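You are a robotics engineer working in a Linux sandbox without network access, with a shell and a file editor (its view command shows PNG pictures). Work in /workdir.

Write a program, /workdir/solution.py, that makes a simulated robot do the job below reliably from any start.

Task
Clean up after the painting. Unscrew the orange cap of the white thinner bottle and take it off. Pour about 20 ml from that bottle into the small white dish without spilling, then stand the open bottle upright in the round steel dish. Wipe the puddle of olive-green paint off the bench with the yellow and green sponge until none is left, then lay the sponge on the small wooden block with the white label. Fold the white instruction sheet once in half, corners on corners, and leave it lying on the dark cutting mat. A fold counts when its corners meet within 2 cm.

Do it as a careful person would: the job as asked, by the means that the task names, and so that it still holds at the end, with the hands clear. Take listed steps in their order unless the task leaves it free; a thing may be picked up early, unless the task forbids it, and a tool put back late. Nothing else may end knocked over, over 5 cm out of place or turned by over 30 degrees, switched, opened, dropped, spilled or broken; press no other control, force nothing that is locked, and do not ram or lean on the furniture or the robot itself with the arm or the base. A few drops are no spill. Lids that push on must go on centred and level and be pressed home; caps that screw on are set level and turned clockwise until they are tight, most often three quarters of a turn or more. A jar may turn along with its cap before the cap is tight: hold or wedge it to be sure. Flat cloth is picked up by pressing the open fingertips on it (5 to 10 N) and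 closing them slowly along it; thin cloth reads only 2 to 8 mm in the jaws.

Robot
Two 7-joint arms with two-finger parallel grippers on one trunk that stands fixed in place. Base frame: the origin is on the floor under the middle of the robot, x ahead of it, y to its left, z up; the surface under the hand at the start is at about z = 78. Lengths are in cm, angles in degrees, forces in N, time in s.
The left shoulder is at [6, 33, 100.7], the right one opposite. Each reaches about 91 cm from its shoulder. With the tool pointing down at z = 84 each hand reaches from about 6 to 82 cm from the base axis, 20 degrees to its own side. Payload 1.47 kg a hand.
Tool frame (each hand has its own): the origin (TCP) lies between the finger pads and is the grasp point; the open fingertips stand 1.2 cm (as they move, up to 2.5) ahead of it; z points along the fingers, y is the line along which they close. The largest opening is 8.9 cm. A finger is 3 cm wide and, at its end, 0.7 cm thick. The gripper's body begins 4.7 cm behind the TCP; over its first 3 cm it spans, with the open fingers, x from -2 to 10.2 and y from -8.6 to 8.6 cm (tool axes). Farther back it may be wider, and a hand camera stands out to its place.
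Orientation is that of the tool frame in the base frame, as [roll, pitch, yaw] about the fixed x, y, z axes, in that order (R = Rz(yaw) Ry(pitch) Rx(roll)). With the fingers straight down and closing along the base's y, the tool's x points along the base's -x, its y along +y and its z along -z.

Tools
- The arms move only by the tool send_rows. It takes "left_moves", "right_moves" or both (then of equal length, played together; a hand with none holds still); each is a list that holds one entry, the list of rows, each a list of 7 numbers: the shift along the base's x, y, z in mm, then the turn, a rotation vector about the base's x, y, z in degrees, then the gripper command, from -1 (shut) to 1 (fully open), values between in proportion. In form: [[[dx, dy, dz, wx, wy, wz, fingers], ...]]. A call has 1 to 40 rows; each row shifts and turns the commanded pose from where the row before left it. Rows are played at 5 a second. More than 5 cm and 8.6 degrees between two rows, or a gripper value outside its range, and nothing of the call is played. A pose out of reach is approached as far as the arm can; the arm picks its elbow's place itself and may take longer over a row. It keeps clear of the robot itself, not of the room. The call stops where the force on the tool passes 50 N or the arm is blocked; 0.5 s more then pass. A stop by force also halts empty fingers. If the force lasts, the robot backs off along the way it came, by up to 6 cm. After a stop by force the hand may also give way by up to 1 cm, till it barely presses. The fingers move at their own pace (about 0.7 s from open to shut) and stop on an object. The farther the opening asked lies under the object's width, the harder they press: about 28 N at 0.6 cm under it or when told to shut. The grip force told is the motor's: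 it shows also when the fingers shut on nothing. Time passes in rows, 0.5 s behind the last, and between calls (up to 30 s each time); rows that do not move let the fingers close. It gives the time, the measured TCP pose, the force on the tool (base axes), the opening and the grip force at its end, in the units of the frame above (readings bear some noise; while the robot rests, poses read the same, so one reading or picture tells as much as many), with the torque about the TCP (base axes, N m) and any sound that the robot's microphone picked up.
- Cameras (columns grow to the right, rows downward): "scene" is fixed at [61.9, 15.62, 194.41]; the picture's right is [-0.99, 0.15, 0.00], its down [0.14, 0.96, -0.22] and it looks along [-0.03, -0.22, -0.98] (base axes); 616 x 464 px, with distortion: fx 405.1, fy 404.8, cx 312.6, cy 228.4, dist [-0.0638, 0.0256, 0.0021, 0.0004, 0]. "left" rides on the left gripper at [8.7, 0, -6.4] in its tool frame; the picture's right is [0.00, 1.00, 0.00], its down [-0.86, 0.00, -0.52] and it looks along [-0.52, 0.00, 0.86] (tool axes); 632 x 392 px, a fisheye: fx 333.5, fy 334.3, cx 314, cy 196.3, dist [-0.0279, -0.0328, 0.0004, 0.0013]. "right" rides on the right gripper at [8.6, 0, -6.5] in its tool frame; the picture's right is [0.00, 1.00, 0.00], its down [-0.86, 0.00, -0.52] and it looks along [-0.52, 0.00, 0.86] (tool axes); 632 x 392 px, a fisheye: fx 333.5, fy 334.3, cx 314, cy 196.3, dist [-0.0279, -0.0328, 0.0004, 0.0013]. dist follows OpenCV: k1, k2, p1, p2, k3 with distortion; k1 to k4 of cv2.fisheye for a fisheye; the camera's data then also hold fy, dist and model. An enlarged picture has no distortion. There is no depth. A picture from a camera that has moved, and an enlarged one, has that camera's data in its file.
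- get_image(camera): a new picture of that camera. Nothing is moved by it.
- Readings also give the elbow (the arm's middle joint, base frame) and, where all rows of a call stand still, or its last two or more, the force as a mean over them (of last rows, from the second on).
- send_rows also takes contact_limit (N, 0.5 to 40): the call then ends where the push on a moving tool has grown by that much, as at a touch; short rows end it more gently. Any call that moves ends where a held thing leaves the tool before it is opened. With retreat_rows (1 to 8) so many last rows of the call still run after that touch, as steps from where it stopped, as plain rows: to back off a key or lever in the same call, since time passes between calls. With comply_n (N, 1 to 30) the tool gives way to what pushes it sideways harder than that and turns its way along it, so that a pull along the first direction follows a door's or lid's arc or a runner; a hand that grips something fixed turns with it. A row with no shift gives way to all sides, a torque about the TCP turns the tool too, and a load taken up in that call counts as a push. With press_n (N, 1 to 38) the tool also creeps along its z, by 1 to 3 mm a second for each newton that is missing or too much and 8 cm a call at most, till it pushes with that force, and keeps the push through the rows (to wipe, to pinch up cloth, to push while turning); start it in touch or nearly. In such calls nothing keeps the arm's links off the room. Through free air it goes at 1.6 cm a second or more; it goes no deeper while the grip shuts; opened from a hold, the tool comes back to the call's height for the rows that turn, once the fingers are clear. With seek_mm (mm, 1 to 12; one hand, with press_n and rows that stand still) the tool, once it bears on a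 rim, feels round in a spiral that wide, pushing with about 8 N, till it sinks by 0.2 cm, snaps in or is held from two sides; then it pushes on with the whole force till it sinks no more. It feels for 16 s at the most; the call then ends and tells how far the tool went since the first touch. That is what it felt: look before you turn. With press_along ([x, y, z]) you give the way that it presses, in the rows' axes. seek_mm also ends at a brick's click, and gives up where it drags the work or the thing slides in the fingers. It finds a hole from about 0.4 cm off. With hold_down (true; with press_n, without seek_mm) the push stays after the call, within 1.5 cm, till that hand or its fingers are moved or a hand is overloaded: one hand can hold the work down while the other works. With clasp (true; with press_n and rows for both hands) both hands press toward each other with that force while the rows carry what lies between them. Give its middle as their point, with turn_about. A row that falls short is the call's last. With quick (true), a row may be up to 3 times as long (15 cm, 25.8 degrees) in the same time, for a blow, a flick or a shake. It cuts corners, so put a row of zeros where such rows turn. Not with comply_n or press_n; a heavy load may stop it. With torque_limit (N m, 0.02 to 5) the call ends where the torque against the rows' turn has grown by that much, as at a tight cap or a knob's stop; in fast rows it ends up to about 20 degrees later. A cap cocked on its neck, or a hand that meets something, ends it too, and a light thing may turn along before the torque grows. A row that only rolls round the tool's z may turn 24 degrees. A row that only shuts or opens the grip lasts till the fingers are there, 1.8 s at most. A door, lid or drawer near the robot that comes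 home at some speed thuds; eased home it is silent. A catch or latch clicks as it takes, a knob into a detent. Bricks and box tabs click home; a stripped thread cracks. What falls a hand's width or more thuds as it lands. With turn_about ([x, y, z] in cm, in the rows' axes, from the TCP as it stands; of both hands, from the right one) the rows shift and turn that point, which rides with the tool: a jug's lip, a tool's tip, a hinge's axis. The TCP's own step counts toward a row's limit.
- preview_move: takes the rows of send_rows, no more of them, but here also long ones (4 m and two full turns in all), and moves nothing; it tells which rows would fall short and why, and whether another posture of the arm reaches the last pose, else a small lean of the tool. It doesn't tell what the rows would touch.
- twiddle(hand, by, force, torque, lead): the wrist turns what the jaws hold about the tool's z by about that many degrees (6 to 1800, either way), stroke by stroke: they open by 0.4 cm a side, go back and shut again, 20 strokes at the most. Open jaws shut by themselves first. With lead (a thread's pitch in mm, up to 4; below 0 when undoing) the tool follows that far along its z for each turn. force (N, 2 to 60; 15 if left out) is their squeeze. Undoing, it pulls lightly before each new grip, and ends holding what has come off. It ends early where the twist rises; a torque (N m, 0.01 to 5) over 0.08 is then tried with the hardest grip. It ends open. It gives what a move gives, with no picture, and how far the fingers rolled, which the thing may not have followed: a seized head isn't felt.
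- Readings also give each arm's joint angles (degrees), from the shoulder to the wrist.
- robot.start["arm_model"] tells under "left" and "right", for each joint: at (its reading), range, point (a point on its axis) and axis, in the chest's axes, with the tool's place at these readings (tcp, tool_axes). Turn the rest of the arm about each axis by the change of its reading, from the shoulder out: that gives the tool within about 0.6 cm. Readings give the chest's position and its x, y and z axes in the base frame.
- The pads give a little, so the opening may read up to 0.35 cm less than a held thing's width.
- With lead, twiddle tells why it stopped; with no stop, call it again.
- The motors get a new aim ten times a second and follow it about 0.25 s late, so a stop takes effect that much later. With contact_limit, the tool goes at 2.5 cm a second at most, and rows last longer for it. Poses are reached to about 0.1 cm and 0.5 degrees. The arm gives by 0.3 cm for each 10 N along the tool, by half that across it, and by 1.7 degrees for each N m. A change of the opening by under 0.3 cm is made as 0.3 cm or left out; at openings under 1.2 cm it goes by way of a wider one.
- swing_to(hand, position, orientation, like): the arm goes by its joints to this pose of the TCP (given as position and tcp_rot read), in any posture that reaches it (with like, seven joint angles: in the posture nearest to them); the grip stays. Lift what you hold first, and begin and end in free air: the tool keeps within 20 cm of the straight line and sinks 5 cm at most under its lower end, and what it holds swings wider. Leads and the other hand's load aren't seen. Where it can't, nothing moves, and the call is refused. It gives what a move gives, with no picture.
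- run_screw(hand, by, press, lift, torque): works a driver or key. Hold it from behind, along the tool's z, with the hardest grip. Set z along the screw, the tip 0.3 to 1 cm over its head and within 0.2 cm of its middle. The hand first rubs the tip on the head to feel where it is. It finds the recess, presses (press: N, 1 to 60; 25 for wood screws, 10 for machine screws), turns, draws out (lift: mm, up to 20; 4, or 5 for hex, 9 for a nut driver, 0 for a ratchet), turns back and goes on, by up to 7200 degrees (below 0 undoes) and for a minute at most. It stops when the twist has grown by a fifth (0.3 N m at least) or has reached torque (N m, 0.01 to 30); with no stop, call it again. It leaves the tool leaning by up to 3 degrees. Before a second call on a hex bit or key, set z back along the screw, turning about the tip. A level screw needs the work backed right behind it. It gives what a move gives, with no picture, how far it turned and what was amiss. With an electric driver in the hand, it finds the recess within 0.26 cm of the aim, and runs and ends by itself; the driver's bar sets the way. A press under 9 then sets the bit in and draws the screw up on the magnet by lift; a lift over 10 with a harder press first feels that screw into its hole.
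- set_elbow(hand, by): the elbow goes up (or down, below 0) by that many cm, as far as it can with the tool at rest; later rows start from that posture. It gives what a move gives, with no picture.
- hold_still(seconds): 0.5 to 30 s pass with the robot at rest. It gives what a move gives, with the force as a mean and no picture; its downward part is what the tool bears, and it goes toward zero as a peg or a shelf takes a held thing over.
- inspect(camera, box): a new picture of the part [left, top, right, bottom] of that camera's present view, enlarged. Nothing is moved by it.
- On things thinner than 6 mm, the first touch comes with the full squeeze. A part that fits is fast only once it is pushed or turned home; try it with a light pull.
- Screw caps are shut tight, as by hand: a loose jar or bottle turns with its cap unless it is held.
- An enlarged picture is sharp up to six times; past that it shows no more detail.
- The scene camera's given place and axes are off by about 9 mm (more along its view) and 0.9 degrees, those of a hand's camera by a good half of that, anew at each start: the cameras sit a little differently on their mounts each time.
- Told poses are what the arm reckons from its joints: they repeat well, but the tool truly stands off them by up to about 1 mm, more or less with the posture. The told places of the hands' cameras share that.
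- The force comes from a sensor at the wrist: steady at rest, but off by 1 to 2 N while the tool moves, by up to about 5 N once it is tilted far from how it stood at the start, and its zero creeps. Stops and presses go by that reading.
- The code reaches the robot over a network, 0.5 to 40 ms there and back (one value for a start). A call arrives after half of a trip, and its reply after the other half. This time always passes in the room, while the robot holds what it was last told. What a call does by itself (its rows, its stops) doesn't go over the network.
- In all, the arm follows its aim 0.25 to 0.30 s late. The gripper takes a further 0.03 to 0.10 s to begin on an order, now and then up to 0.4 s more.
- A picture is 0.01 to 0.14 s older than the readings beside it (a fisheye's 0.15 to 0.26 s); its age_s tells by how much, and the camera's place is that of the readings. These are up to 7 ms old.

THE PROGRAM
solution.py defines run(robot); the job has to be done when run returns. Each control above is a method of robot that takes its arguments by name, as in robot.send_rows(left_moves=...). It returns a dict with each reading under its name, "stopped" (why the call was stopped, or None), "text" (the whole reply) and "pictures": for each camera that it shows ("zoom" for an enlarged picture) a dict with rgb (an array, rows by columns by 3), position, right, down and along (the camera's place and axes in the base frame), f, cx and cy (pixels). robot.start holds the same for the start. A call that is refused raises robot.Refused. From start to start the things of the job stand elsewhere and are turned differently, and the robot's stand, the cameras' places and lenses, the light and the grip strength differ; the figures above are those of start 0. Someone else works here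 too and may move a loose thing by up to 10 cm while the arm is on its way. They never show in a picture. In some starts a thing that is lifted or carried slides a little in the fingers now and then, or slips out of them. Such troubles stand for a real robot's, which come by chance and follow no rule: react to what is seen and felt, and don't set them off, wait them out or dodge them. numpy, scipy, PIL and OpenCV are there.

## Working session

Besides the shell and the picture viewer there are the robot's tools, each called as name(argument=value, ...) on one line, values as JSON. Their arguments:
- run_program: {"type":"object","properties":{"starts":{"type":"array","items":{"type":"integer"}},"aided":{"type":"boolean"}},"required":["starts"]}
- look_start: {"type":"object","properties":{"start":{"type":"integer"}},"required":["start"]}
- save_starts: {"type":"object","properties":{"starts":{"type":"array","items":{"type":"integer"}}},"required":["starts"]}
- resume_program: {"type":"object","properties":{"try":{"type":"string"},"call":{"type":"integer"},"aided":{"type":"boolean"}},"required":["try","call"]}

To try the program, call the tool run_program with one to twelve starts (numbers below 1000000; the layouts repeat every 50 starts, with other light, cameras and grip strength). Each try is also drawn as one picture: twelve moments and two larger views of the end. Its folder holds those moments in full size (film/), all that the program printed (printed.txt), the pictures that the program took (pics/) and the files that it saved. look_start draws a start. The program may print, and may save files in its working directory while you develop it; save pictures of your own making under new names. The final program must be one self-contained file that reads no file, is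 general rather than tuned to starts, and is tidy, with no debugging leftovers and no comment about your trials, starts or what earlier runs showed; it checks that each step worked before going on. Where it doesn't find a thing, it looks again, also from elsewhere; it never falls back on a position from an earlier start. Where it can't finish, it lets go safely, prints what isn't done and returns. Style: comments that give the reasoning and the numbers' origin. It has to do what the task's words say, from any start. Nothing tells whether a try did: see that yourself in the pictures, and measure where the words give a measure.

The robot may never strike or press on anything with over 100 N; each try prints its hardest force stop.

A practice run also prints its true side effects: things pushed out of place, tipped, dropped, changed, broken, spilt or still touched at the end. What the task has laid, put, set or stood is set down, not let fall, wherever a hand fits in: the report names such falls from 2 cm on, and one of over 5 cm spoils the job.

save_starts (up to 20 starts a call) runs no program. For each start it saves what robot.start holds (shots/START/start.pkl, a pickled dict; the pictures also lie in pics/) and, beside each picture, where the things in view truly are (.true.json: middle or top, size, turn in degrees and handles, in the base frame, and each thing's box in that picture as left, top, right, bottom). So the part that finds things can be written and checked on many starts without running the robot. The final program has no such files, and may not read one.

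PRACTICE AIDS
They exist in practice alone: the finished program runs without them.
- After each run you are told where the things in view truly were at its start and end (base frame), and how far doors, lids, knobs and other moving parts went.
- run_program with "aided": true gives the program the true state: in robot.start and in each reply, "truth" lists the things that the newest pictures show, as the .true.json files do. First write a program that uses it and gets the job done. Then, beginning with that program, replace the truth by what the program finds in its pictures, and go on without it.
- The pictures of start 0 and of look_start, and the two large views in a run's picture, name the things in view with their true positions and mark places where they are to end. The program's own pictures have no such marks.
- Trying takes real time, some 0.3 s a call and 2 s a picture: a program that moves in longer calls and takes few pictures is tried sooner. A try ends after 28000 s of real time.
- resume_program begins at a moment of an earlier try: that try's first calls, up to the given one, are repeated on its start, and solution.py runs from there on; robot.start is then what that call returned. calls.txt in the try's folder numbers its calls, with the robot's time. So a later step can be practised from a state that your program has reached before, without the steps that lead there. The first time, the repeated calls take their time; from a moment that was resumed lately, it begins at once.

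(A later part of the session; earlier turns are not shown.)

```bash
cd /workdir; cat src/h_job.py
```

```text
from g_liquid import *


# --------------------------------------------------------------------- the job

# Where the hands meet: both reach it, and the right one can point level there.
MEETING, APPROACH = np.array([52.0, 12.0, 98.0]), 44.0
BOTTLE_HEIGHT = 11.6


def plan_wipe(paint, rooms):
    """Picks a turn of the hand and landing places, as cells of 0.25 cm, that bring the paint under
    the sponge. `rooms` tells for each turn where the sponge may go."""
    plans = []
    for camera, allowed in rooms.items():
        along, across = np.moveaxis(np.abs(np.mgrid[-22:23, -22:23].T @ matrix(-Z * camera)[:2, :2].T / 4), -1, 0)
        inset = np.minimum(4.5 - along, 3.0 - across).T
        rest, stops = paint.copy(), []
        while len(stops) < 4:
            # Paint well inside the sponge's outline is taken up best.
            gain = cv2.filter2D(rest, -1, np.sqrt(np.clip(inset, 0, 3)), borderType=cv2.BORDER_CONSTANT) * allowed
            stop = np.unravel_index(np.argmax(gain), gain.shape)
            if gain[stop] < 0.01:
                break
            stops.append(stop)
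            landing = np.zeros_like(rest)
            landing[stop] = 1
            rest = rest * (cv2.filter2D(landing, -1, 1.0 * (inset > 0), borderType=cv2.BORDER_CONSTANT) < 0.5)
        plans.append((rest.sum() / paint.sum() * 20 + len(stops) + abs(camera - 45) / 300, camera, allowed, stops))
    return min(plans, key=lambda plan: plan[0])[1:]


class Job:

    def __init__(self, robot):
        state = dict(robot.start)
        self.left, self.right = Hand(robot, state, "left"), Hand(robot, state, "right")
        self.room = Room()
        self.log = []  #DEV
        self.mouth = np.array([6.1, 0.0, 0.0]), np.eye(3)  # in the right tool's frame

    def other(self, hand):
        return self.right if hand is self.left else self.left

    # ---- looking

    def survey(self):
        """Looks over the bench from three sides with each hand, fits the cameras and finds the things."""
        hands = self.left, self.right
        shots = [(hand.side, hand.first_sight[0]) for hand in hands]
        for hand in hands:
            hand.travel(np.array([33.0, 28.0 * hand.sign, 112.0]), pointing(-170 * hand.sign))
            shots.append((hand.side, hand.look()))
        for hand in hands:
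            for pos, rot in (([42.0, 10.0 * hand.sign, 110.0], pointing(-90 * hand.sign)),
                             ([40.0, 22.0 * hand.sign, 110.0], pointing(0, 31))):
                hand.travel(np.array(pos), rot)
                shots.append((hand.side, hand.look()))
            hand.park()
        mounts = calibrate(shots)
        views = []
        for hand in hands:
            own = [view for side, view in shots if side == hand.side]
            hand.mount, hand.tone = mounts[hand.side], tone_of(own)
            views += [View(view.picture, hand.mount, hand.tone) for view in own]
        self.room.map_bench(views)
        for shape in CAP, DISH, STEEL, SPONGE, BLOCK, SHEET:
            self.room.learn(shape, views)

    def place_of(self, shape):
        """The thing's pose; if it hasn't been seen yet, the free hands look from other places."""
        if shape not in self.room.poses:
            views = []
            for hand in self.left, self.right:
                if not hand.carrying:
                    for y in 44.0, 24.0, 4.0:
                        hand.travel(np.array([34.0, y * hand.sign, 108.0]), pointing(0, 10))
                        views.append(hand.look())
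                    hand.park()
            if not self.room.learn(shape, views):
                raise Trouble(f"the {shape.name} can't be found")
        return self.room.poses[shape]

    def spot(self, hand, shape):
        """Finds the thing anew from where the hand is; failing that, from higher up on either side."""
        old, pos, rot = self.room.poses[shape], hand.pos, hand.rot
        views = [hand.look()]
        if self.room.refind(shape, views):
            return self.room.poses[shape]
        hand.rise(108)
        for side in 1, -1:
            camera = hand.outward(old) + 70 * side
            hand.travel(at(pos, 108), pointing(camera, 8) if not hand.carrying else pointing(camera))
            views.append(hand.look())
        if not self.room.refind(shape, views[1:]):
            raise Trouble(f"the {shape.name} is no longer where it was")
        hand.travel(at(pos, 108), rot)
        return self.room.poses[shape]

    # ---- taking and setting down

    def roomiest(self, hand, pos, cameras, opening, without):
        """Of the given sides for the camera, the one that leaves the gripper most room. Among
        roomy ones, that which keeps the last joint nearest to the middle of its range."""
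        def merit(camera):
            room = self.room.clearance(hand_points(pos, pointing(camera), opening), without)
            twist = abs(wrap(camera - hand.outward(pos)))
            return min(room, 2.5) - twist / 180 - 10 * (twist > 165)
        return pointing(max(cameras, key=merit))

    def take(self, hand, shape, z, opening, squeeze, width, cameras):
        """Takes a thing from above with the TCP at height z. False if it lies out of that hand's reach."""
        hover = max(shape.top + 6.5, 94.0)
        for _ in range(5):
            pose = self.place_of(shape)
            if not hand.reaches(pose):
                hand.rise(CLEAR)
                return False
            rot = self.roomiest(hand, at(pose, z), cameras(pose), opening, [shape])
            hand.opening = opening
            if apart(hand.pos, pose) > 2:
                hand.rise(CLEAR)
                hand.travel(at(pose, CLEAR), rot)
            hand.travel(at(pose, hover), rot)
            seen = self.spot(hand, shape)
            if apart(seen, pose) > 1.5 or shape.period and abs(wrap(seen[2] - pose[2], shape.period)) > 10:
                continue
            rot = self.roomiest(hand, at(seen, z), cameras(seen), opening, [shape])
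            hand.travel(at(seen, hover - 2), rot)
            if not hand.move(at(seen, z), step=0.5, contact_limit=4) and hand.hold(squeeze, width):
                return True
            hand.release(opening)
            hand.move(at(seen, hover), step=2)
        raise Trouble(f"the {shape.name} can't be gripped")

    def set_down(self, hand, spot, z, opening):
        """Lowers the load till it bears, which it should at height z, and lets go. If it bears
        at another height it is lifted again, and the result is false."""
        hand.move(at(spot, z + 2.5), step=2)
        touched = hand.touch(4.0, limit=2.5)
        print('  set down', touched, hand.pos[2] - z)  #DEV
        if not touched or not -1.0 < hand.pos[2] - z < 1.3:
            hand.shift(Z * 5, step=2)
            return False
        hand.release(opening)
        hand.shift(Z * 3, step=1.5)
        hand.rise(CLEAR)
        return True

    def carry(self, hand, spot, rot, underside, radius, shape):
        """Carries a load, whose underside hangs that far under the TCP, just over what is in its way."""
        way = np.linspace(hand.pos, at(spot, hand.pos[2]), 40)
        z = self.room.highest(way, radius + 2, [shape]) + 1.5 + underside
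        for pos in way[::4]:
            while self.room.clearance(hand_points(at(pos, z), rot, hand.width), [shape]) < 5 and z < CLEAR:
                z += 1
        hand.rise(z, step=2)
        hand.travel(at(spot, max(z, hand.pos[2])), rot, step=2.5, turn=6)

    def middle_spot(self, shape, radius):
        """A free spot that both hands reach well, near to where the thing lies."""
        def cost(points):
            spans = [np.linalg.norm((points - hand.shoulder)[..., :2], axis=-1) for hand in (self.left, self.right)]
            near = np.linalg.norm(points[..., :2] - self.room.poses[shape][:2], axis=-1)
            return near + 5 * np.maximum(np.maximum(*spans) - 61, 0)
        return self.room.free_spot(radius, cost, [shape])

    # ---- the bottle

    def bring_bottle(self):
        """The right hand moves the bottle into the left one's reach."""
        right, grip = self.right, 85.9  # the fingers on the straight part, the cap 0.7 cm under the palm
        self.left.park()
        if not self.take(right, CAP, grip, 7.5, 0, 4.35, lambda pose: range(0, 360, 15)):
            raise Trouble("the bottle is out of reach")
        spot = self.middle_spot(CAP, 5)
        rot = self.roomiest(right, at(spot, grip), range(0, 360, 15), 7.5, [CAP])
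        self.carry(right, spot, rot, grip - BENCH, 2.2, CAP)
        if not self.set_down(right, spot, grip, 7.5):
            raise Trouble("the bottle can't be set down")
        self.room.poses[CAP] = at(spot, 0)
        right.park()

    def uncap(self):
        """The left hand lifts the bottle by its cap; the right one holds it while the left unscrews."""
        left, right = self.left, self.right
        for _ in range(3):
            if self.take(left, CAP, 90.6, 5.5, 0, 2.56, lambda pose: [APPROACH - 90]):
                break
            self.bring_bottle()
        else:
            raise Trouble("the bottle stays out of reach")
        over = MEETING + 7.1 * Z  # the right hand then grips 5.5 cm above the bottom, at the middle
        left.rise(over[2] - 6, step=2.5)
        left.travel(over, pointing(APPROACH - 90), step=2.5)
        del self.room.poses[CAP]
        level, ahead = pointing(APPROACH, 90), heading(APPROACH)
        right.opening = OPEN
        right.travel(np.array([42.0, -25.0, 108.0]), pointing(APPROACH, 30))
        right.travel(MEETING - 9 * ahead + 2 * Z, pointing(APPROACH, 50))
        right.travel(MEETING - 7 * ahead, level)
        right.move(MEETING, level, step=1.5)
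        if not right.hold(0, 4.35):
            raise Trouble("the right hand doesn't get hold of the bottle")
        left.carrying = False
        for _ in range(8):
            # Short turns keep the left camera away from the right one.
            why = left.call("twiddle", hand="left", by=-150, force=30, torque=1.5, lead=-3)["stopped"] or ""
            print('  twiddle', why[:80], left.width, left.reading("force"), right.reading("force"))  #DEV
            if "come off" in why:
                break
        else:
            raise Trouble("the cap doesn't come off")
        left.opening, left.carrying = 0, True
        left.shift(3 * Z, step=1)

    def put_cap_aside(self):
        left = self.left

        def cost(points):
            # Far enough to the left to keep the two arms apart.
            return np.linalg.norm(points[..., :2] - [40, 45], axis=-1) + np.where(points[..., 1] > 22, 0, np.inf)

        spot = self.room.free_spot(8, cost)
        rot = self.roomiest(left, at(spot, 80.6), range(-45, 46, 15), 4.5, [])
        left.travel(at(spot, CLEAR + 4), rot)
        if not self.set_down(left, spot, 80.5, 4.5):
            raise Trouble("the cap can't be set down")
        self.room.poses[CAP], self.room.taken[CAP] = at(spot, 0), (0, 0, 1.3, 79.5)
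        left.park()

    def see_mouth(self, view=None):
        """Notes how the open bottle sits in the right hand; it can slide in the jaws."""
        right = self.right
        pos, rot = right.pos + right.rot @ self.mouth[0], right.rot @ self.mouth[1]
        found = find_mouth(view or right.zoom(pos, 3), pos, rot)
        if found is None:
            raise Trouble("the bottle's open mouth isn't in sight")
        self.mouth = right.rot.T @ (found[0] - right.pos), right.rot.T @ found[1]

    def holding(self, mouth, way, tilt):
        """The right hand's pose that has the bottle's mouth there, tilted that far toward an azimuth."""
        tipped = np.degrees(np.arctan2(-self.mouth[1][2, 0], self.mouth[1][0, 0]))
        rot = pointing(way, 90 - tilt - tipped)
        return mouth - rot @ self.mouth[0], rot

    def pouring(self, tilt, lift=0.0, aside=0.0):
        """The pose that pours into the dish at that tilt."""
        right, dish = self.right, at(self.room.poses[DISH], 0)
        # The wrist, 27 cm behind the lip as the hand comes in level, has to stay 35 cm from the shoulder.
        span = apart(dish, right.shoulder)
        way = right.outward(dish) + np.degrees(np.arccos(np.clip((span ** 2 + 27 ** 2 - 35 ** 2) / (54 * span), -1, 1)))
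        sin, cos = np.sin(np.radians(tilt)), np.cos(np.radians(tilt))
        # The stream leaves the lip a little forward, so the lip stays 0.4 cm short of the middle.
        lip = dish - 0.4 * heading(way) + aside * heading(way + 90)
        under = self.room.highest(lip - np.outer(range(4, 13), heading(way)), 3, [DISH])
        lip[2] = max(84.0, max(under, 79.8) + 1 + BOTTLE_HEIGHT * cos + 1.2 * sin) + lift
        return self.holding(lip + MOUTH * (Z * sin - heading(way) * cos), way, tilt), way

    def go_to_dish(self):
        """Brings the bottle, still too upright to run, over the dish as it stands now."""
        right = self.right
        for _ in range(4):
            before = self.room.poses[DISH]
            for aside, lift in (9, 4), (-9, 4), (12, 14), (-12, 14):  # beside it, or the bottle would hide it
                right.travel(*self.pouring(45, lift, aside)[0], step=2.5, turn=5)
                if self.room.refind(DISH, [right.look()]):
                    break
            else:
                raise Trouble("the white dish is no longer where it was")
            if apart(before, self.room.poses[DISH]) < 3:
                break
        right.travel(*self.pouring(45, lift=2)[0], step=2.5, turn=5)

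    def pour(self):
        """Tilts the bottle step by step, and reads the level in the dish after each."""
        right = self.right
        self.place_of(DISH)
        self.see_mouth()
        right.travel(MEETING, pointing(APPROACH, 45), turn=5)
        self.go_to_dish()
        tilt, empty, ml = 66.0, None, 0.0
        try:
            while ml < 19.0:
                if tilt > 110:
                    raise Trouble(f"the bottle gave only {ml:.0f} ml")
                tint = self.tilt_to(tilt)
                empty = tint if empty is None else empty
                ml = poured(tint, empty)
                print('  tilt', tilt, round(ml, 1), right.state['time_s'])  #DEV
                # Once it runs, a degree gives up to 4.5 ml, and takes some seconds over it.
                tilt += 5 if tilt < 75 else 2 if ml < 3 else np.clip((20 - ml) / 7, 0.4, 1.6)
            print('  settled', poured(self.tilt_to(tilt - 9, 4), empty), poured(self.tilt_to(tilt - 9, 4), empty))  #DEV
        finally:
            if right.carrying:
                right.path([self.pouring(t)[0] for t in (tilt - 10, 60, 45)] + [self.pouring(45, lift=6)[0]],
                           step=2, turn=4)

    def tilt_to(self, tilt, wait=2.0):
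        """Tilts the bottle over the dish, lets it run, and gives the tint of the dish's wall."""
        right = self.right
        for _ in range(3):
            pose, way = self.pouring(tilt)
            right.move(*pose, step=1.5, turn=2)
            time.sleep(wait)
            view = right.zoom(at(self.room.poses[DISH], DISH.top), 4.8)
            self.see_mouth(view)
            rim = find_rim(view, self.room.poses[DISH])
            self.log.append((tilt, way, view.picture, right.mount, right.tone, self.room.poses[DISH], self.mouth, right.pos, right.rot, right.state['time_s']))  #DEV
            if rim is not None and apart(rim, self.room.poses[DISH]) < 0.5:
                self.room.poses[DISH] = at(rim, 0)
                return wall_tint(view, rim, way)
            right.path([self.pouring(60)[0], self.pouring(45, lift=2)[0]], step=2, turn=6)
            self.go_to_dish()
        raise Trouble("the white dish isn't seen under the bottle")

    def stand_bottle(self):
        """The left hand takes the open bottle by its neck and stands it in the steel dish."""
        left, right = self.left, self.right
        self.place_of(STEEL)
        mouth = MEETING + 6.1 * Z
        right.travel(MEETING, pointing(APPROACH, 45), step=2.5, turn=5)
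        right.travel(*self.holding(mouth, APPROACH, 0), turn=5)
        self.see_mouth()
        right.move(*self.holding(mouth, APPROACH, 0), step=1)
        left.opening = 4.5
        left.travel(mouth + 6 * Z, pointing(APPROACH))
        left.move(mouth + Z, step=1.5)  # the fingertips then cover the neck's 1.5 cm
        if not left.hold(0, 2.05):
            raise Trouble("the left hand doesn't get hold of the neck")
        right.release(OPEN)
        right.shift(-7 * heading(APPROACH), step=2)
        right.travel(np.array([42.0, -25.0, 108.0]), pointing(APPROACH))
        right.park()
        z = 79.4 + BOTTLE_HEIGHT + 1  # the dish's floor is raised by 1.4 cm
        for _ in range(4):
            pose = self.room.poses[STEEL]
            camera = left.outward(pose) - 30
            # The hanging bottle hides what is under it, so the dish is first brought under the camera.
            left.travel(at(pose, z + 5) - 8 * heading(camera), pointing(camera), step=2.5, turn=6)
            seen = self.spot(left, STEEL)
            if apart(seen, pose) > 2:
                continue
            left.move(at(seen, z + 5), step=2)
            if self.set_down(left, seen, z, 5):
                break
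        else:
            raise Trouble("the bottle can't be stood in the steel dish")
        self.room.poses[BOTTLE] = at(seen, 0)
        mouth = at(seen, z - 1)
        if find_mouth(left.zoom(mouth, 3.5), mouth, pointing(camera, 90)) is None:
            raise Trouble("the bottle doesn't stand upright in the steel dish")
        left.park()

    # ---- the paint

    def take_sponge(self):
        """Ends with the sponge in the right hand; the left one fetches it if need be."""
        def take(hand):
            # Across its narrow side, squeezed by a quarter: a harder grip pops it out.
            return self.take(hand, SPONGE, 81.3, OPEN, 4.4, 4.6, lambda pose: [pose[2], pose[2] + 180])

        left, right = self.left, self.right
        for _ in range(3):
            if take(right):
                del self.room.poses[SPONGE]
                right.shift(Z * 5.5, step=1.5)
                return
            right.park()
            if not take(left):
                break
            spot = self.middle_spot(SPONGE, 6.5)
            cameras = [camera for camera in range(0, 360, 15) if abs(wrap(camera - right.outward(spot), 180)) < 91]
            rot = self.roomiest(left, at(spot, 81.3), cameras, OPEN, [SPONGE])
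            self.carry(left, spot, rot, 4.0, 5.5, SPONGE)
            if not self.set_down(left, spot, 81.8, OPEN):
                raise Trouble("the sponge can't be set down")
            self.room.poses[SPONGE] = np.r_[spot[:2], azimuth(rot[:, 0])]
            left.park()
        raise Trouble("the sponge is out of reach")

    def paint_left(self, middle):
        """The places where the left camera sees paint, on a grid round the puddle's middle."""
        view = self.left.zoom(middle, 15)
        plan = Plan(view, middle, 13, BENCH, 0.0625)
        redness, warmth, _ = (plan.draw(tint) for tint in view.tints)
        bench = plan.seen.copy()
        sight = plan.points - view.position
        for shape in self.room.poses:  # a thing hides the bench behind it as well
            for z in np.linspace(BENCH, self.room.taken[shape][3], 4):
                bench &= self.room.gaps(shape, view.position + sight * ((z - view.position[2]) / sight[..., 2:])) > 0.6
        bench &= (plan.points - at(self.room.poses[SHEET], 0)) @ heading(wrap(self.room.poses[SHEET][2], 180)) < -14  # short of the mat
        self.log.append(('paint', plan.rgb, redness, warmth, bench))  #DEV
        paint = bench & (redness < np.median(redness[bench]) - 0.075) & (warmth > 0.3)
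        paint = ndimage.binary_opening(paint, np.ones((2, 2)))
        return plan.points[::4, ::4], paint.reshape(len(paint) // 4, 4, -1, 4).mean((1, 3))

    def wiping_room(self, grid, camera):
        """Where the sponge's middle may go, with the hand turned that way."""
        points = grid[::2, ::2, None]
        outline = oblong(9.4, 6.6, 0, 0.5)[::3] @ matrix(Z * camera).T
        outline = np.vstack([outline, (outline + np.roll(outline, 1, 0)) / 2])
        hand = hand_points(Z * 3.5, pointing(camera), 4.6)
        room = np.minimum(self.room.clearance(points + outline) - 0.5, self.room.clearance(points + hand) - 1.2)
        room = np.minimum(room, self.room.gaps(SHEET, points + outline).min(-1) - 1.0)
        return cv2.resize(room, grid.shape[1::-1]) > 0

    def wipe(self):
        left, right, room = self.left, self.right, self.room
        if room.puddle is None:
            raise Trouble("no puddle was found")
        middle = room.puddle.mean(0)
        self.take_sponge()
        aside = at(middle - 17 * Y, 87.5)
        right.rise(87.5)
        right.travel(aside, right.rot, step=2.5)
        left.travel(*vantage(middle, 52, pointing(90, -25)))
        for round_ in range(9):
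            grid, paint = self.paint_left(middle)
            print('  paint', round_, round(paint.sum() / 16, 3), right.state['time_s'])  #DEV
            if paint.sum() == 0:
                return
            camera, allowed, stops = plan_wipe(paint, {camera: self.wiping_room(grid, camera) for camera in range(-90, 181, 30)})
            print('  plan', camera, [grid[stop][:2] for stop in stops])  #DEV
            if not stops:
                break
            rot = pointing(camera)
            right.travel(aside, rot)
            for stop in stops:
                self.rub(grid[stop], grid[allowed], rot, 2.5 if round_ == 0 else 1.5)
            right.travel(aside, rot, step=2.5)
        raise Trouble(f"about {paint.sum() / 16:.1f} square cm of paint are left")

    def rub(self, spot, allowed, rot, radius):
        """Lands the sponge on the paint, which soaks up the bulk, and then wipes in slow rounds:
        a straight or fast stroke would only push beads of paint ahead of it."""
        right = self.right
        right.path([(at(spot, 87.0), rot), (at(spot, 82.6), rot)], step=2.5)
        if not right.touch(2.5, limit=2):
            raise Trouble("the sponge doesn't meet the bench")
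        wanted = [spot + heading(angle) * radius * min(angle / 270, 1, (720 - angle) / 90) for angle in range(45, 721, 45)]
        way = [allowed[np.argmin(np.linalg.norm(allowed - point, axis=1))] for point in wanted]
        right.path([(at(point, right.pos[2]), rot) for point in way], step=0.7, press_n=4)
        right.move(at(right.pos, 87.0), step=1.5)

    def lay_sponge(self):
        right = self.right
        self.left.park()
        z = 81.8 + BLOCK.top - BENCH
        for _ in range(4):
            pose = self.place_of(BLOCK)
            label = at(pose, 0) - 5 * heading(pose[2])
            rot = self.roomiest(right, at(pose, z), [pose[2], pose[2] + 180], OPEN, [BLOCK])
            # The sponge hides what is under it, so the label is first brought under the camera.
            right.rise(88)
            right.travel(at(label - 4 * rot[:, 0], 96), rot, step=2.5, turn=6)
            seen = self.spot(right, BLOCK)
            if apart(seen, pose) > 2 or abs(wrap(seen[2] - pose[2])) > 15:
                continue
            right.move(at(seen, z + 5), step=2)
            if self.set_down(right, seen, z, OPEN):
                break
        else:
            raise Trouble("the sponge can't be laid on the block")
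        view = right.look()
        lying = SPONGE.raised(BLOCK.top - BENCH).matches([view], seen, 4)
        print('  lying', lying[:1], seen)  #DEV
        if not lying or lying[0][1] < FOUND or apart(lying[0][0], seen) > 2.5:
            raise Trouble("the sponge doesn't lie on the block")
        self.room.poses[SPONGE], self.room.taken[SPONGE] = lying[0][0], (*ROOM_TAKEN[SPONGE][:3], 83.0)
        right.park()
```

```bash
cd /workdir; cat src/d_calib.py src/e_find.py src/f_room.py src/g_liquid.py; cat dev.py; cat tmp/showfold.py; cat tmp/logs.sh
```

```text
from a_geom import *
from b_view import *

BENCH = 78.0


class Plan:
    """A picture redrawn as a map of the level z, `cell` cm a pixel; rows go along x, columns along y."""

    def __init__(self, view, middle, half, z, cell):
        half = np.broadcast_to(half, 2)
        self.origin, self.cell, self.z = np.asarray(middle[:2]) - half, cell, z
        rows, columns = np.mgrid[:int(2 * half[0] / cell), :int(2 * half[1] / cell)]
        self.points = self.place(rows, columns)
        self.pixels = view.project(self.points).astype(np.float32)
        self.rgb = self.draw(view.rgb)
        self.seen = self.draw(view.usable) > 0.99

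    def draw(self, image):
        return cv2.remap(image, self.pixels[..., 0], self.pixels[..., 1], cv2.INTER_LINEAR)

    def place(self, row, column):
        return np.stack(np.broadcast_arrays(self.origin[0] + row * self.cell,
                                            self.origin[1] + column * self.cell, self.z), -1)


def texture(plan):
    """The fine pattern of a map, free of shading."""
    grey = np.log(plan.rgb.astype(np.float32).sum(-1) + 30)
    return np.clip(cv2.GaussianBlur(grey, (0, 0), 1.0) - cv2.GaussianBlur(grey, (0, 0), 5), -0.08, 0.08)


def peak(score):
    """The row and column of an array's maximum, to a fraction of a pixel; None on its border."""
    row, column = np.unravel_index(np.argmax(score), score.shape)
    if not (0 < row < score.shape[0] - 1 and 0 < column < score.shape[1] - 1):
        return None
    lines = score[row - 1:row + 2, column], score[row, column - 1:column + 2]
    return np.array([row, column]) + [(a - c) / (2 * (a - 2 * b + c) - 1e-9) for a, b, c in lines]


def shared_marks(first, second, patch=14, search=22):
    """Pairs of places at which two maps show the same mark on the bench."""
    (a, pattern_a, bare_a), (b, pattern_b, bare_b) = first, second
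    both = cv2.erode((bare_a & bare_b).astype(np.uint8), np.ones((2 * patch + 1,) * 2), borderValue=0)
    reach = patch + search
    both[:reach], both[-reach:], both[:, :reach], both[:, -reach:] = 0, 0, 0, 0
    corners = cv2.goodFeaturesToTrack(pattern_a, 120, 0.001, 12, mask=both, blockSize=15)
    for column, row in [] if corners is None else corners[:, 0].astype(int):
        score = cv2.matchTemplate(pattern_b[row - reach:row + reach + 1, column - reach:column + reach + 1],
                                  pattern_a[row - patch:row + patch + 1, column - patch:column + patch + 1],
                                  cv2.TM_CCOEFF_NORMED)
        best = peak(score)
        if best is None or score.max() < 0.6:
            continue
        # Wood grain matches itself all along its run: only a peak that stands alone is a mark.
        rows, columns = np.indices(score.shape)
        if score[np.hypot(rows - best[0], columns - best[1]) > 5].max() < score.max() - 0.06:
            yield a.place(row, column), b.place(row + best[0] - search, column + best[1] - search)


def calibrate(shots):
    """Finds how the two hand cameras truly sit on their mounts. `shots` are (side, view) with the
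    hands turned different ways; with the right mounts, all put a mark at the same place."""
    maps = []
    for _, view in shots:
        plan = Plan(view, (50, 0), (32, 64), BENCH, 0.125)
        red, green, blue = np.moveaxis(cv2.blur(plan.rgb, (9, 9)).astype(float), -1, 0)
        near = np.linalg.norm(plan.points - view.position, axis=-1) < 62
        maps.append((plan, texture(plan), plan.seen & near & (red + green > 2.5 * blue)))
    groups = []
    for i in range(len(shots)):
        for j in range(i):
            pairs = np.array(list(shared_marks(maps[i], maps[j])))
            if len(pairs):
                groups.append([(shots[k][0], shots[k][1], shots[k][1].project(pairs[:, n]))
                               for n, k in enumerate((i, j))])

    def misses(mounts):
        mount = {"left": mounts[:6], "right": mounts[6:]}
        places = [[View(view.picture, mount[side]).on_level(pixels, BENCH) for side, view, pixels in group]
                  for group in groups]
        return np.concatenate([(a - b)[:, :2] for a, b in places])

    mounts = np.zeros(12)
    if not groups:
        raise Trouble("the cameras see no marks on the bench")
    # The mounts are off by about half a cm and half a degree: a weak pull toward zero.
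    for scale in (0.6, 0.25, 0.08):
        mounts = least_squares(lambda m: np.r_[misses(m).ravel(), 0.1 * m], mounts,
                               loss="cauchy", f_scale=scale).x
    miss = np.linalg.norm(misses(mounts), axis=1)
    print('  calib', len(miss), (miss < 0.2).sum(), np.median(miss).round(3), mounts)  #DEV
    return {"left": mounts[:6], "right": mounts[6:]}
from d_calib import *


# -------------------------------------------------------------- finding things

# Each test gives 0 to 1 for every pixel. Redness reads about 0.3 on the cap, 0.11 on the bench,
# 0.05 on the block, 0 on white and steel, -0.25 on paint and -0.65 on the sponge's green side;
# warmth about 0.73 on wood, 0.2 on steel and 0.1 on white; light 0 on wood and 0.85 on paper.

def orange(redness, warmth, light):
    return ramp(redness, 0.14, 0.25)


def grey(redness, warmth, light):
    return ramp(warmth, 0.58, 0.32) * ramp(redness, -0.2, -0.1)


def white(redness, warmth, light):
    return grey(redness, warmth, light) * ramp(light, -0.6, -0.15)


def paper(redness, warmth, light):
    return ramp(warmth, 0.45, 0.2) * ramp(light, 0.2, 0.65)


def green(redness, warmth, light):
    return ramp(redness, -0.28, -0.48)


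def olive(redness, warmth, light):
    return ramp(redness, 0.0, -0.16) * ramp(warmth, 0.15, 0.35)


def tan(redness, warmth, light):
    return ramp(redness, 0.12, 0.04) * ramp(redness, -0.15, -0.05) * ramp(warmth, 0.3, 0.45)


def wood(redness, warmth, light):
    return ramp(np.abs(redness - 0.1), 0.12, 0.08) * ramp(warmth, 0.25, 0.4) * ramp(light, -1.2, -0.9)


def circle(radius, z):
    return np.array([at(radius * heading(angle), z) for angle in range(0, 360, 10)])


def oblong(length, width, z, corner=0.01):
    """A rectangle with rounded corners, its length along x."""
    ring = circle(corner, z)
    return ring + np.sign(circle(1, 0) + [1e-6, 1e-6, 0]) * [length / 2 - corner, width / 2 - corner, 0]


class Shape:
    """A convex thing as its level outlines, the top one first, and the test for its colour.
    A pose is (x, y, turn); `period` is the turn that leaves it the same, 0 if it is round."""

    def __init__(self, name, colour, outlines, period=0):
        self.name, self.colour, self.outlines, self.period = name, colour, outlines, period
        self.top = outlines[0][0, 2]
        self.radius = np.hypot(*outlines[0][:, :2].T).max()

    def raised(self, by):
        return Shape(self.name, self.colour, [outline + by * Z for outline in self.outlines], self.period)

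    def placed(self, pose, points=None):
        points = np.concatenate(self.outlines) if points is None else points
        return points @ matrix(Z * pose[2]).T + at(pose, 0)

    def silhouette(self, pose, view, count=64):
        """Points along its outline as the camera sees it, on the level of its top, and their normals."""
        rays = self.placed(pose) - view.position
        flat = view.position + rays * ((self.top - view.position[2]) / rays[:, 2])[:, None]
        hull = flat[cv2.convexHull(flat[:, :2].astype(np.float32), returnPoints=False)[:, 0]]
        hull = np.roll(hull, -np.argmax(hull @ heading(pose[2] + 33)), 0)
        hull = np.vstack([hull, hull[:1]])
        run = np.r_[0, np.cumsum(np.linalg.norm(np.diff(hull, axis=0), axis=1))]
        ring = np.stack([np.interp(np.linspace(0, run[-1], count + 1), run, column) for column in hull.T], -1)
        normals = np.cross(np.diff(ring, axis=0), Z)
        return (ring[1:] + ring[:-1]) / 2, normals / np.linalg.norm(normals, axis=1)[:, None]

    def contrast(self, pose, view, image):
        """How much more it has its colour just inside the outline than just outside, and the
        share of the outline that is in sight."""
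        edge, normals = self.silhouette(pose, view)
        gaps = np.array([0.06, 0.15, 0.3, 0.5])[:, None, None]
        inside, outside = (view.sample(image, edge + side * gaps * normals) for side in (-1, 1))
        seen = inside[..., 1] * outside[..., 1]
        return (seen * (inside[..., 0] - outside[..., 0])).sum() / (seen.sum() + 1), seen.mean()

    def images(self, views):
        return [np.dstack([self.colour(*view.tints), view.usable]).astype(np.float32) for view in views]

    def guesses(self, views, images, middle, half, count):
        """The best matches of its top face on the map that the views make together."""
        cell = 0.25
        rows, columns = np.mgrid[:int(2 * half[0] / cell), :int(2 * half[1] / cell)]
        points = np.dstack([middle[0] - half[0] + rows * cell, middle[1] - half[1] + columns * cell,
                            np.full(rows.shape, self.top)])
        total = np.zeros(rows.shape + (2,), np.float32)
        for view, image in zip(views, images):
            weight = (30 / np.linalg.norm(points - view.position, axis=-1)) ** 2
            total += view.sample(image * image[..., 1:], points) * weight[..., None]
        level = np.where(total[..., 1] > 0.05, total[..., 0] / (total[..., 1] + 1e-6), 0.3).astype(np.float32)
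        size = int((self.radius + 1.5) / cell)
        turns = np.arange(0, max(self.period, 1), 10 if self.radius < 10 else 3)
        scores = []
        for turn in turns:
            face = np.zeros((2 * size + 1,) * 2, np.uint8)
            corners = self.placed((0, 0, turn), self.outlines[0])[:, 1::-1] / cell + size
            cv2.fillPoly(face, [np.round(corners * 16).astype(np.int32)], 1, shift=4)
            border = cv2.dilate(face, cv2.getStructuringElement(cv2.MORPH_ELLIPSE, (9, 9))) - face
            scores.append(cv2.filter2D(level, -1, face / face.sum() - border / border.sum()))
        best, turn = np.max(scores, 0), turns[np.argmax(scores, 0)]
        peaks = np.argwhere((best == ndimage.maximum_filter(best, 13)) & (best > max(0.15, 0.5 * best.max())))
        peaks = sorted(map(tuple, peaks), key=lambda index: -best[index])[:count]
        return [np.r_[points[index][:2], turn[index]] for index in peaks]

    def fit(self, views, images, pose):
        """The pose near a guess that fits the views best, and its contrast. Near views count more."""
        weights = [self.contrast(pose, view, image)[1] for view, image in zip(views, images)]
        used = [(view, image, weight / np.sum((at(pose, self.top) - view.position) ** 2))
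                for view, image, weight in zip(views, images, weights) if weight > 0.55]
        used = sorted(used, key=lambda entry: -entry[2])[:5]
        if not used:
            return pose, 0.0
        steps = np.diag([0.3, 0.3, 20 / self.radius])[:3 if self.period else 2]

        def cost(change):
            return -np.average([self.contrast(pose + change @ steps, view, image)[0] for view, image, _ in used],
                               weights=[weight for *_, weight in used])

        result = minimize(cost, np.zeros(len(steps)), method="Nelder-Mead", options={
            "initial_simplex": np.vstack([np.zeros(len(steps)), np.eye(len(steps))]), "xatol": 0.04, "fatol": 1})
        return pose + result.x @ steps, -result.fun

    def matches(self, views, middle, half, count=4):
        """Its likely poses within `half` of a middle, with their contrasts, the best first."""
        images = self.images(views)
        half = np.broadcast_to(half, 2) + self.radius
        found = [self.fit(views, images, pose) for pose in self.guesses(views, images, middle, half, count)]
        return sorted(found, key=lambda match: -match[1])


# Sizes and heights in cm, as measured on the things.
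CAP = Shape("cap", orange, [circle(1.27, 89.9), circle(1.3, 88.5)])
DISH = Shape("white dish", white, [circle(3.38, 80.25), circle(2.4, BENCH)])
STEEL = Shape("steel dish", grey, [circle(5.45, 82.15)])
SPONGE = Shape("sponge", green, [oblong(9.3, 6.3, 81.2, 0.8), oblong(9.3, 6.3, 80.6, 0.8)], 180)
LABEL = Shape("block's label", white, [oblong(7.0, 2.8, 79.75)], 180)
BLOCK = Shape("block", tan, [oblong(14.0, 10.0, 79.75)], 180)
SHEET = Shape("sheet", paper, [oblong(29.7, 21.0, 78.2)], 180)


def tone_of(views):
    """How a camera shows the bench: the median of its wood-coloured pixels."""
    logs = np.concatenate([view.logs[view.usable > 0][::7] for view in views])
    return np.median(logs[(logs[:, 0] > 0.15) & (logs[:, 1] < -0.2)], axis=0)
from e_find import *
from c_hand import *


# ---------------------------------------------------------- what stands where

FOUND = 0.22  # the least outline contrast that counts as the thing; a clear view gives about 0.6

# What each thing takes up: half length, half width, corner radius and top.
BOTTLE = "the open bottle"
ROOM_TAKEN = {BOTTLE: (0, 0, 2.2, 91.0), CAP: (0, 0, 2.2, 89.9), DISH: (0, 0, 3.4, 80.3),
              STEEL: (0, 0, 5.5, 82.2), SPONGE: (4.2, 2.7, 0.5, 81.2), BLOCK: (7, 5, 0, 79.8),
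              SHEET: (14.85, 10.5, 0, 78.4)}


def hand_points(pos, rot, width):
    """Points on the gripper's outside: fingers, knuckles, body and camera."""
    side, tip = width / 2, tip_ahead(width)
    half = [(x, y, z) for x in (-1.5, 1.5) for y, z in
            ((side, tip), (side + 0.8, tip), (side + 1.5, -2.0), (3.9 + 0.38 * width, -3.5), (6.3 + 0.26 * width, -5.0))]
    half += [(x, y, -7.0) for x in (-3.8, 0, 3.8) for y in (0, 3.0, 6.0)]
    half += [(x, 2.0, z) for x in (7.0, 10.2) for z in (-4.7, -8.0)]
    return pos + np.vstack([half, np.multiply(half, [1, -1, 1])]) @ rot.T


class Room:
    """Where the things are, as last seen, and where the bench is bare."""

    def __init__(self):
        self.poses, self.lookalikes, self.taken = {}, {}, dict(ROOM_TAKEN)
        self.bench = self.bare = self.puddle = None

    def map_bench(self, views):
        plans = [Plan(view, (48, 0), (32, 62), BENCH, 0.5) for view in views]
        votes = sum(plan.seen * plan.draw(wood(*view.tints)) for plan, view in zip(plans, views))
        self.bench = plans[0].points
        bare = votes > 0.5 * sum(plan.seen for plan in plans) + 0.01
        self.bare = ndimage.binary_closing(bare, np.ones((3, 3)))  # closes the joints between planks
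        paint = sum(plan.seen * plan.draw(olive(*view.tints)) for plan, view in zip(plans, views))
        paint = ndimage.binary_opening(paint > 0.5 * sum(plan.seen for plan in plans) + 0.01, np.ones((3, 3)))
        labels, count = ndimage.label(paint)
        self.puddle = self.bench[labels == 1 + np.argmax(np.bincount(labels[paint] - 1))] if count else None

    def learn(self, shape, views, middle=(48, 0), half=(28, 56)):
        """Searches the views for a thing; true if it is there."""
        matches = (LABEL if shape is BLOCK else shape).matches(views, middle, half)
        others = self.lookalikes.get(shape, [])
        matches = [(pose, score) for pose, score in matches
                   if score > FOUND and all(apart(pose, other) > 4 for other in others)]
        if not matches:
            return False
        pose = matches[0][0]
        if shape is BLOCK:
            # The label lies across one end, 5 cm from the middle; the block's tan tells which end.
            ends = [np.r_[pose[:2] + 5 * heading(pose[2] + side)[:2], pose[2] + side] for side in (-90, 90)]
            images = BLOCK.images(views)
            pose = max(ends, key=lambda end: sum(BLOCK.contrast(end, view, image)[0]
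                                                 for view, image in zip(views, images)))
        if shape not in self.poses:
            self.lookalikes[shape] = [other for other, _ in matches[1:] if apart(other, matches[0][0]) > 7]
        self.poses[shape] = pose
        print('  found', shape.name, pose, [round(s, 2) for _, s in matches])  #DEV
        return True

    def refind(self, shape, views):
        """Looks for a thing where it was, then as far round as someone may have moved it."""
        return any(self.learn(shape, views, self.poses[shape], half) for half in
                   ((7, 17) if shape is BLOCK else (1.5, 12)))

    def gaps(self, shape, points):
        """The level distance of points from a thing's outline; below 0 over it."""
        *half, radius, _ = self.taken[shape]
        pose = self.poses[shape]
        out = np.abs((points - at(pose, 0)) @ matrix(Z * pose[2]))[..., :2] - half
        return np.linalg.norm(np.maximum(out, 0), axis=-1) + np.minimum(out.max(-1), 0) - radius

    def clearance(self, points, without=()):
        """How near a set of points, or each of an array of sets, comes to any thing but those named."""
        nearest = np.inf
        for shape in self.poses:
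            if shape not in without:
                gaps, over = self.gaps(shape, points), points[..., 2] - self.taken[shape][3]
                nearest = np.minimum(nearest, np.where(over > 0, np.hypot(np.maximum(gaps, 0), over), gaps).min(-1))
        return nearest

    def highest(self, points, margin, without=()):
        """The highest top within `margin` of the points, seen from above."""
        return max([BENCH] + [self.taken[shape][3] for shape in self.poses
                              if shape not in without and self.gaps(shape, points).min() < margin])

    def free_spot(self, radius, cost, without=()):
        """The cheapest spot with that much bare bench round it, or else nearly that much."""
        free = self.bare.copy()
        for shape in self.poses:
            gaps = self.gaps(shape, self.bench)
            free = free | (gaps < 1.5) if shape in without else free
        for shape in self.poses:
            if shape not in without:
                free &= self.gaps(shape, self.bench) > 0
        # The floor looks like the bench, so keep behind the line that the things stand on.
        free &= self.bench[..., 0] > min(pose[0] for pose in self.poses.values()) - 2
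        room = ndimage.distance_transform_edt(free) * 0.5
        costs = cost(self.bench) + 10 * np.maximum(radius - room, 0) + np.where(room > radius - 1.5, 0, np.inf)
        if not np.isfinite(costs.min()):
            raise Trouble("there is no free place on the bench")
        return self.bench[np.unravel_index(np.argmin(costs), costs.shape)]
from f_room import *


# ------------------------------------------------- the bottle's mouth and the dish

MOUTH = 0.97  # inner radius of the neck


def find_mouth(view, pos, rot):
    """Fits the open mouth, dark inside its white ring. `pos` is where it is expected, and the x
    of `rot` the bottle's axis; it may have slid and tipped in the plane of x and z, as between
    jaws. Returns its middle and axes, or None if it isn't there."""
    light = cv2.GaussianBlur(view.logs[..., 2], (0, 0), 1.0)
    ring = circle(1, 0)[:, [2, 0, 1]]

    def placed(change):
        return pos + rot @ change[:3], rot @ matrix(Y * change[3])

    def contrast(middles, axes, gaps=(0.02, 0.045)):
        def brightness(radius):
            return view.sample(light, np.atleast_2d(middles)[:, None] + radius * ring @ axes.T)
        return np.mean([np.clip(brightness(MOUTH + gap) - brightness(MOUTH - 2 * gap), -0.2, 0.7).mean(1)
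                        for gap in gaps], 0)

    def refine(start):
        fit = minimize(lambda change: -contrast(*placed(change))[0], start, method="Nelder-Mead", options={
            "initial_simplex": np.vstack([start, start + np.diag([0.1, 0.05, 0.05, 2])]), "xatol": 0.01, "fatol": 1})
        print('  mouth', fit.x, round(-fit.fun, 2))  #DEV
        return placed(fit.x) if -fit.fun > 0.2 else None

    shifts = np.mgrid[-1.6:1.61:0.16, -0.2:0.21:0.1, -1.2:1.21:0.06].reshape(3, -1).T
    tips = np.arange(-15, 16, 5)
    scores = np.array([contrast(pos + shifts @ rot.T, rot @ matrix(Y * tip), [0.05]) for tip in tips])
    tip, shift = np.unravel_index(np.argmax(scores), scores.shape)
    return refine(np.r_[shifts[shift], tips[tip]])


# The dish's inside, measured on enlarged pictures: depth under the rim and radius, in cm.
WALL_DEPTH, WALL_RADIUS = [0.0, 1.66, 1.89], [3.24, 2.75, 2.1]


def volume_at(depth):
    """The ml in the dish when the surface lies that deep under the rim."""
    depths = np.linspace(min(depth, WALL_DEPTH[-1]), WALL_DEPTH[-1], 60)
    return float(np.mean(np.pi * np.interp(depths, WALL_DEPTH, WALL_RADIUS) ** 2) * (depths[-1] - depths[0]))


def find_rim(view, pose):
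    """The middle of the dish's rim. Its size in the picture gives its distance, so that the
    thinner's depth is measured against the rim itself."""
    whiteness = view.tints[1]
    rays, radii = circle(1, 0), np.linspace(3.0, 3.75, 76)
    middle = at(pose, DISH.top)
    points = middle + rays[:, None] * radii[:, None]
    rise = np.diff(cv2.blur(view.sample(whiteness, points), (3, 1)), axis=1)
    inside = view.sample(view.usable, points).min(1) > 0.99
    sharp = inside & (rise.max(1) > 0.035)
    if sharp.sum() < 12:
        return None
    edge = (points[np.arange(len(rays)), rise.argmax(1)] + rays * 0.005)[sharp]
    x, y, radius = least_squares(lambda c: np.hypot(edge[:, 0] - c[0], edge[:, 1] - c[1]) - c[2],
                                 [*middle[:2], DISH.radius], loss="cauchy", f_scale=0.02).x
    return view.position + (np.array([x, y, DISH.top]) - view.position) * DISH.radius / radius


DEPTHS = np.arange(0.12, 2.2, 0.01)  # past the floor's depth they run in across the floor


def wall_tint(view, rim, away):
    """Green over red down the dish's wall, for a fan of directions that the bottle doesn't hide."""
    radii = np.interp(DEPTHS, [*WALL_DEPTH, 2.2], [*WALL_RADIUS, 1.2])
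    rays = np.array([heading(away + turn) for turn in range(-110, 111, 4)])
    points = rim + rays[:, None] * radii[:, None] - Z * np.minimum(DEPTHS, WALL_DEPTH[-1])[:, None]
    return np.ma.array(view.sample(-view.logs[..., 0], points), mask=view.sample(view.usable, points) < 0.99)


def poured(tint, empty):
    """The ml in the dish. The thinner is nearly clear, but tints what lies under it by 0.02 to
    0.05 against the empty dish; its edge is where half of that sets in."""
    change = np.ma.median(tint - empty, axis=0).filled(0)
    change = ndimage.median_filter(change - np.median(change[DEPTHS < 0.35]), 7)
    floor = np.median(change[DEPTHS > WALL_DEPTH[-1]])
    if floor < 0.008:
        return 0.0
    dry = np.flatnonzero((change < floor / 2) & (DEPTHS < WALL_DEPTH[-1]))
    return volume_at(DEPTHS[dry[-1]])
import sys,time
sys.path.insert(0,'/workdir/src')
from c_hand import *
np.set_printoptions(precision=2,suppress=True,linewidth=170)
def hands(robot):
    st=dict(robot.start); L,R=Hand(robot,st,'left'),Hand(robot,st,'right')
    for h in (L,R): h.opening=0 if h.reading('gripper_force')>10 else h.width
    return st,L,R
def tr(st,name):
    for t in st.get('truth',[]):
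        if t['name']==name: return t
def show(h,tag=''):
    print(tag,h.side,'t',h.state['time_s'],'p',h.pos,'F',h.reading('force'),'w',h.width,'q',h.reading('joint angles').round())
def ortho(view,c,half,z=78,res=0.05):
    g=np.arange(-half,half,res); P=np.stack(np.broadcast_arrays(c[0]+g[:,None],c[1]+g[None,:],z),-1)
    return view.colours(P)
def save(name,rgb): cv2.imwrite(name,np.ascontiguousarray(rgb[:,:,::-1]))
import sys; sys.path.insert(0,'/workdir')
from data import *
ds=sys.argv[1].split(','); want=sys.argv[4:]; cols=int(sys.argv[2]); sc=float(sys.argv[3])
ims=[];lab=[]
for d in ds:
  for e in pickle.load(open(f'/workdir/runs/{d}/log.pkl','rb')):
    if isinstance(e[0],str) and isinstance(e[1],dict):
        for side,(p,m,t) in e[1].items():
            if not want or e[0] in want or f'{e[0]}:{side}' in want:
                ims.append(cv2.resize(np.array(p['rgb']),None,fx=sc,fy=sc,interpolation=cv2.INTER_AREA)); lab.append(d[9:]+' '+e[0]+' '+side)
sheetimg(ims,cols,lab)
#!/bin/bash
# usage: logs.sh runprefix [grep -v patterns]
for d in /workdir/runs/$1_start*; do echo "== $(basename $d)"; grep -v -e '  found' -e '  calib' -e 'changed by as much' -e "$2zzzz" $d/log.txt | sed 's/np.float64//g; s/array//g; s/[][,]//g; s/\(\.[0-9][0-9]\)[0-9]*/\1/g; s/  */ /g' | cut -c1-200 | tr '\n' '|'; echo; done
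```

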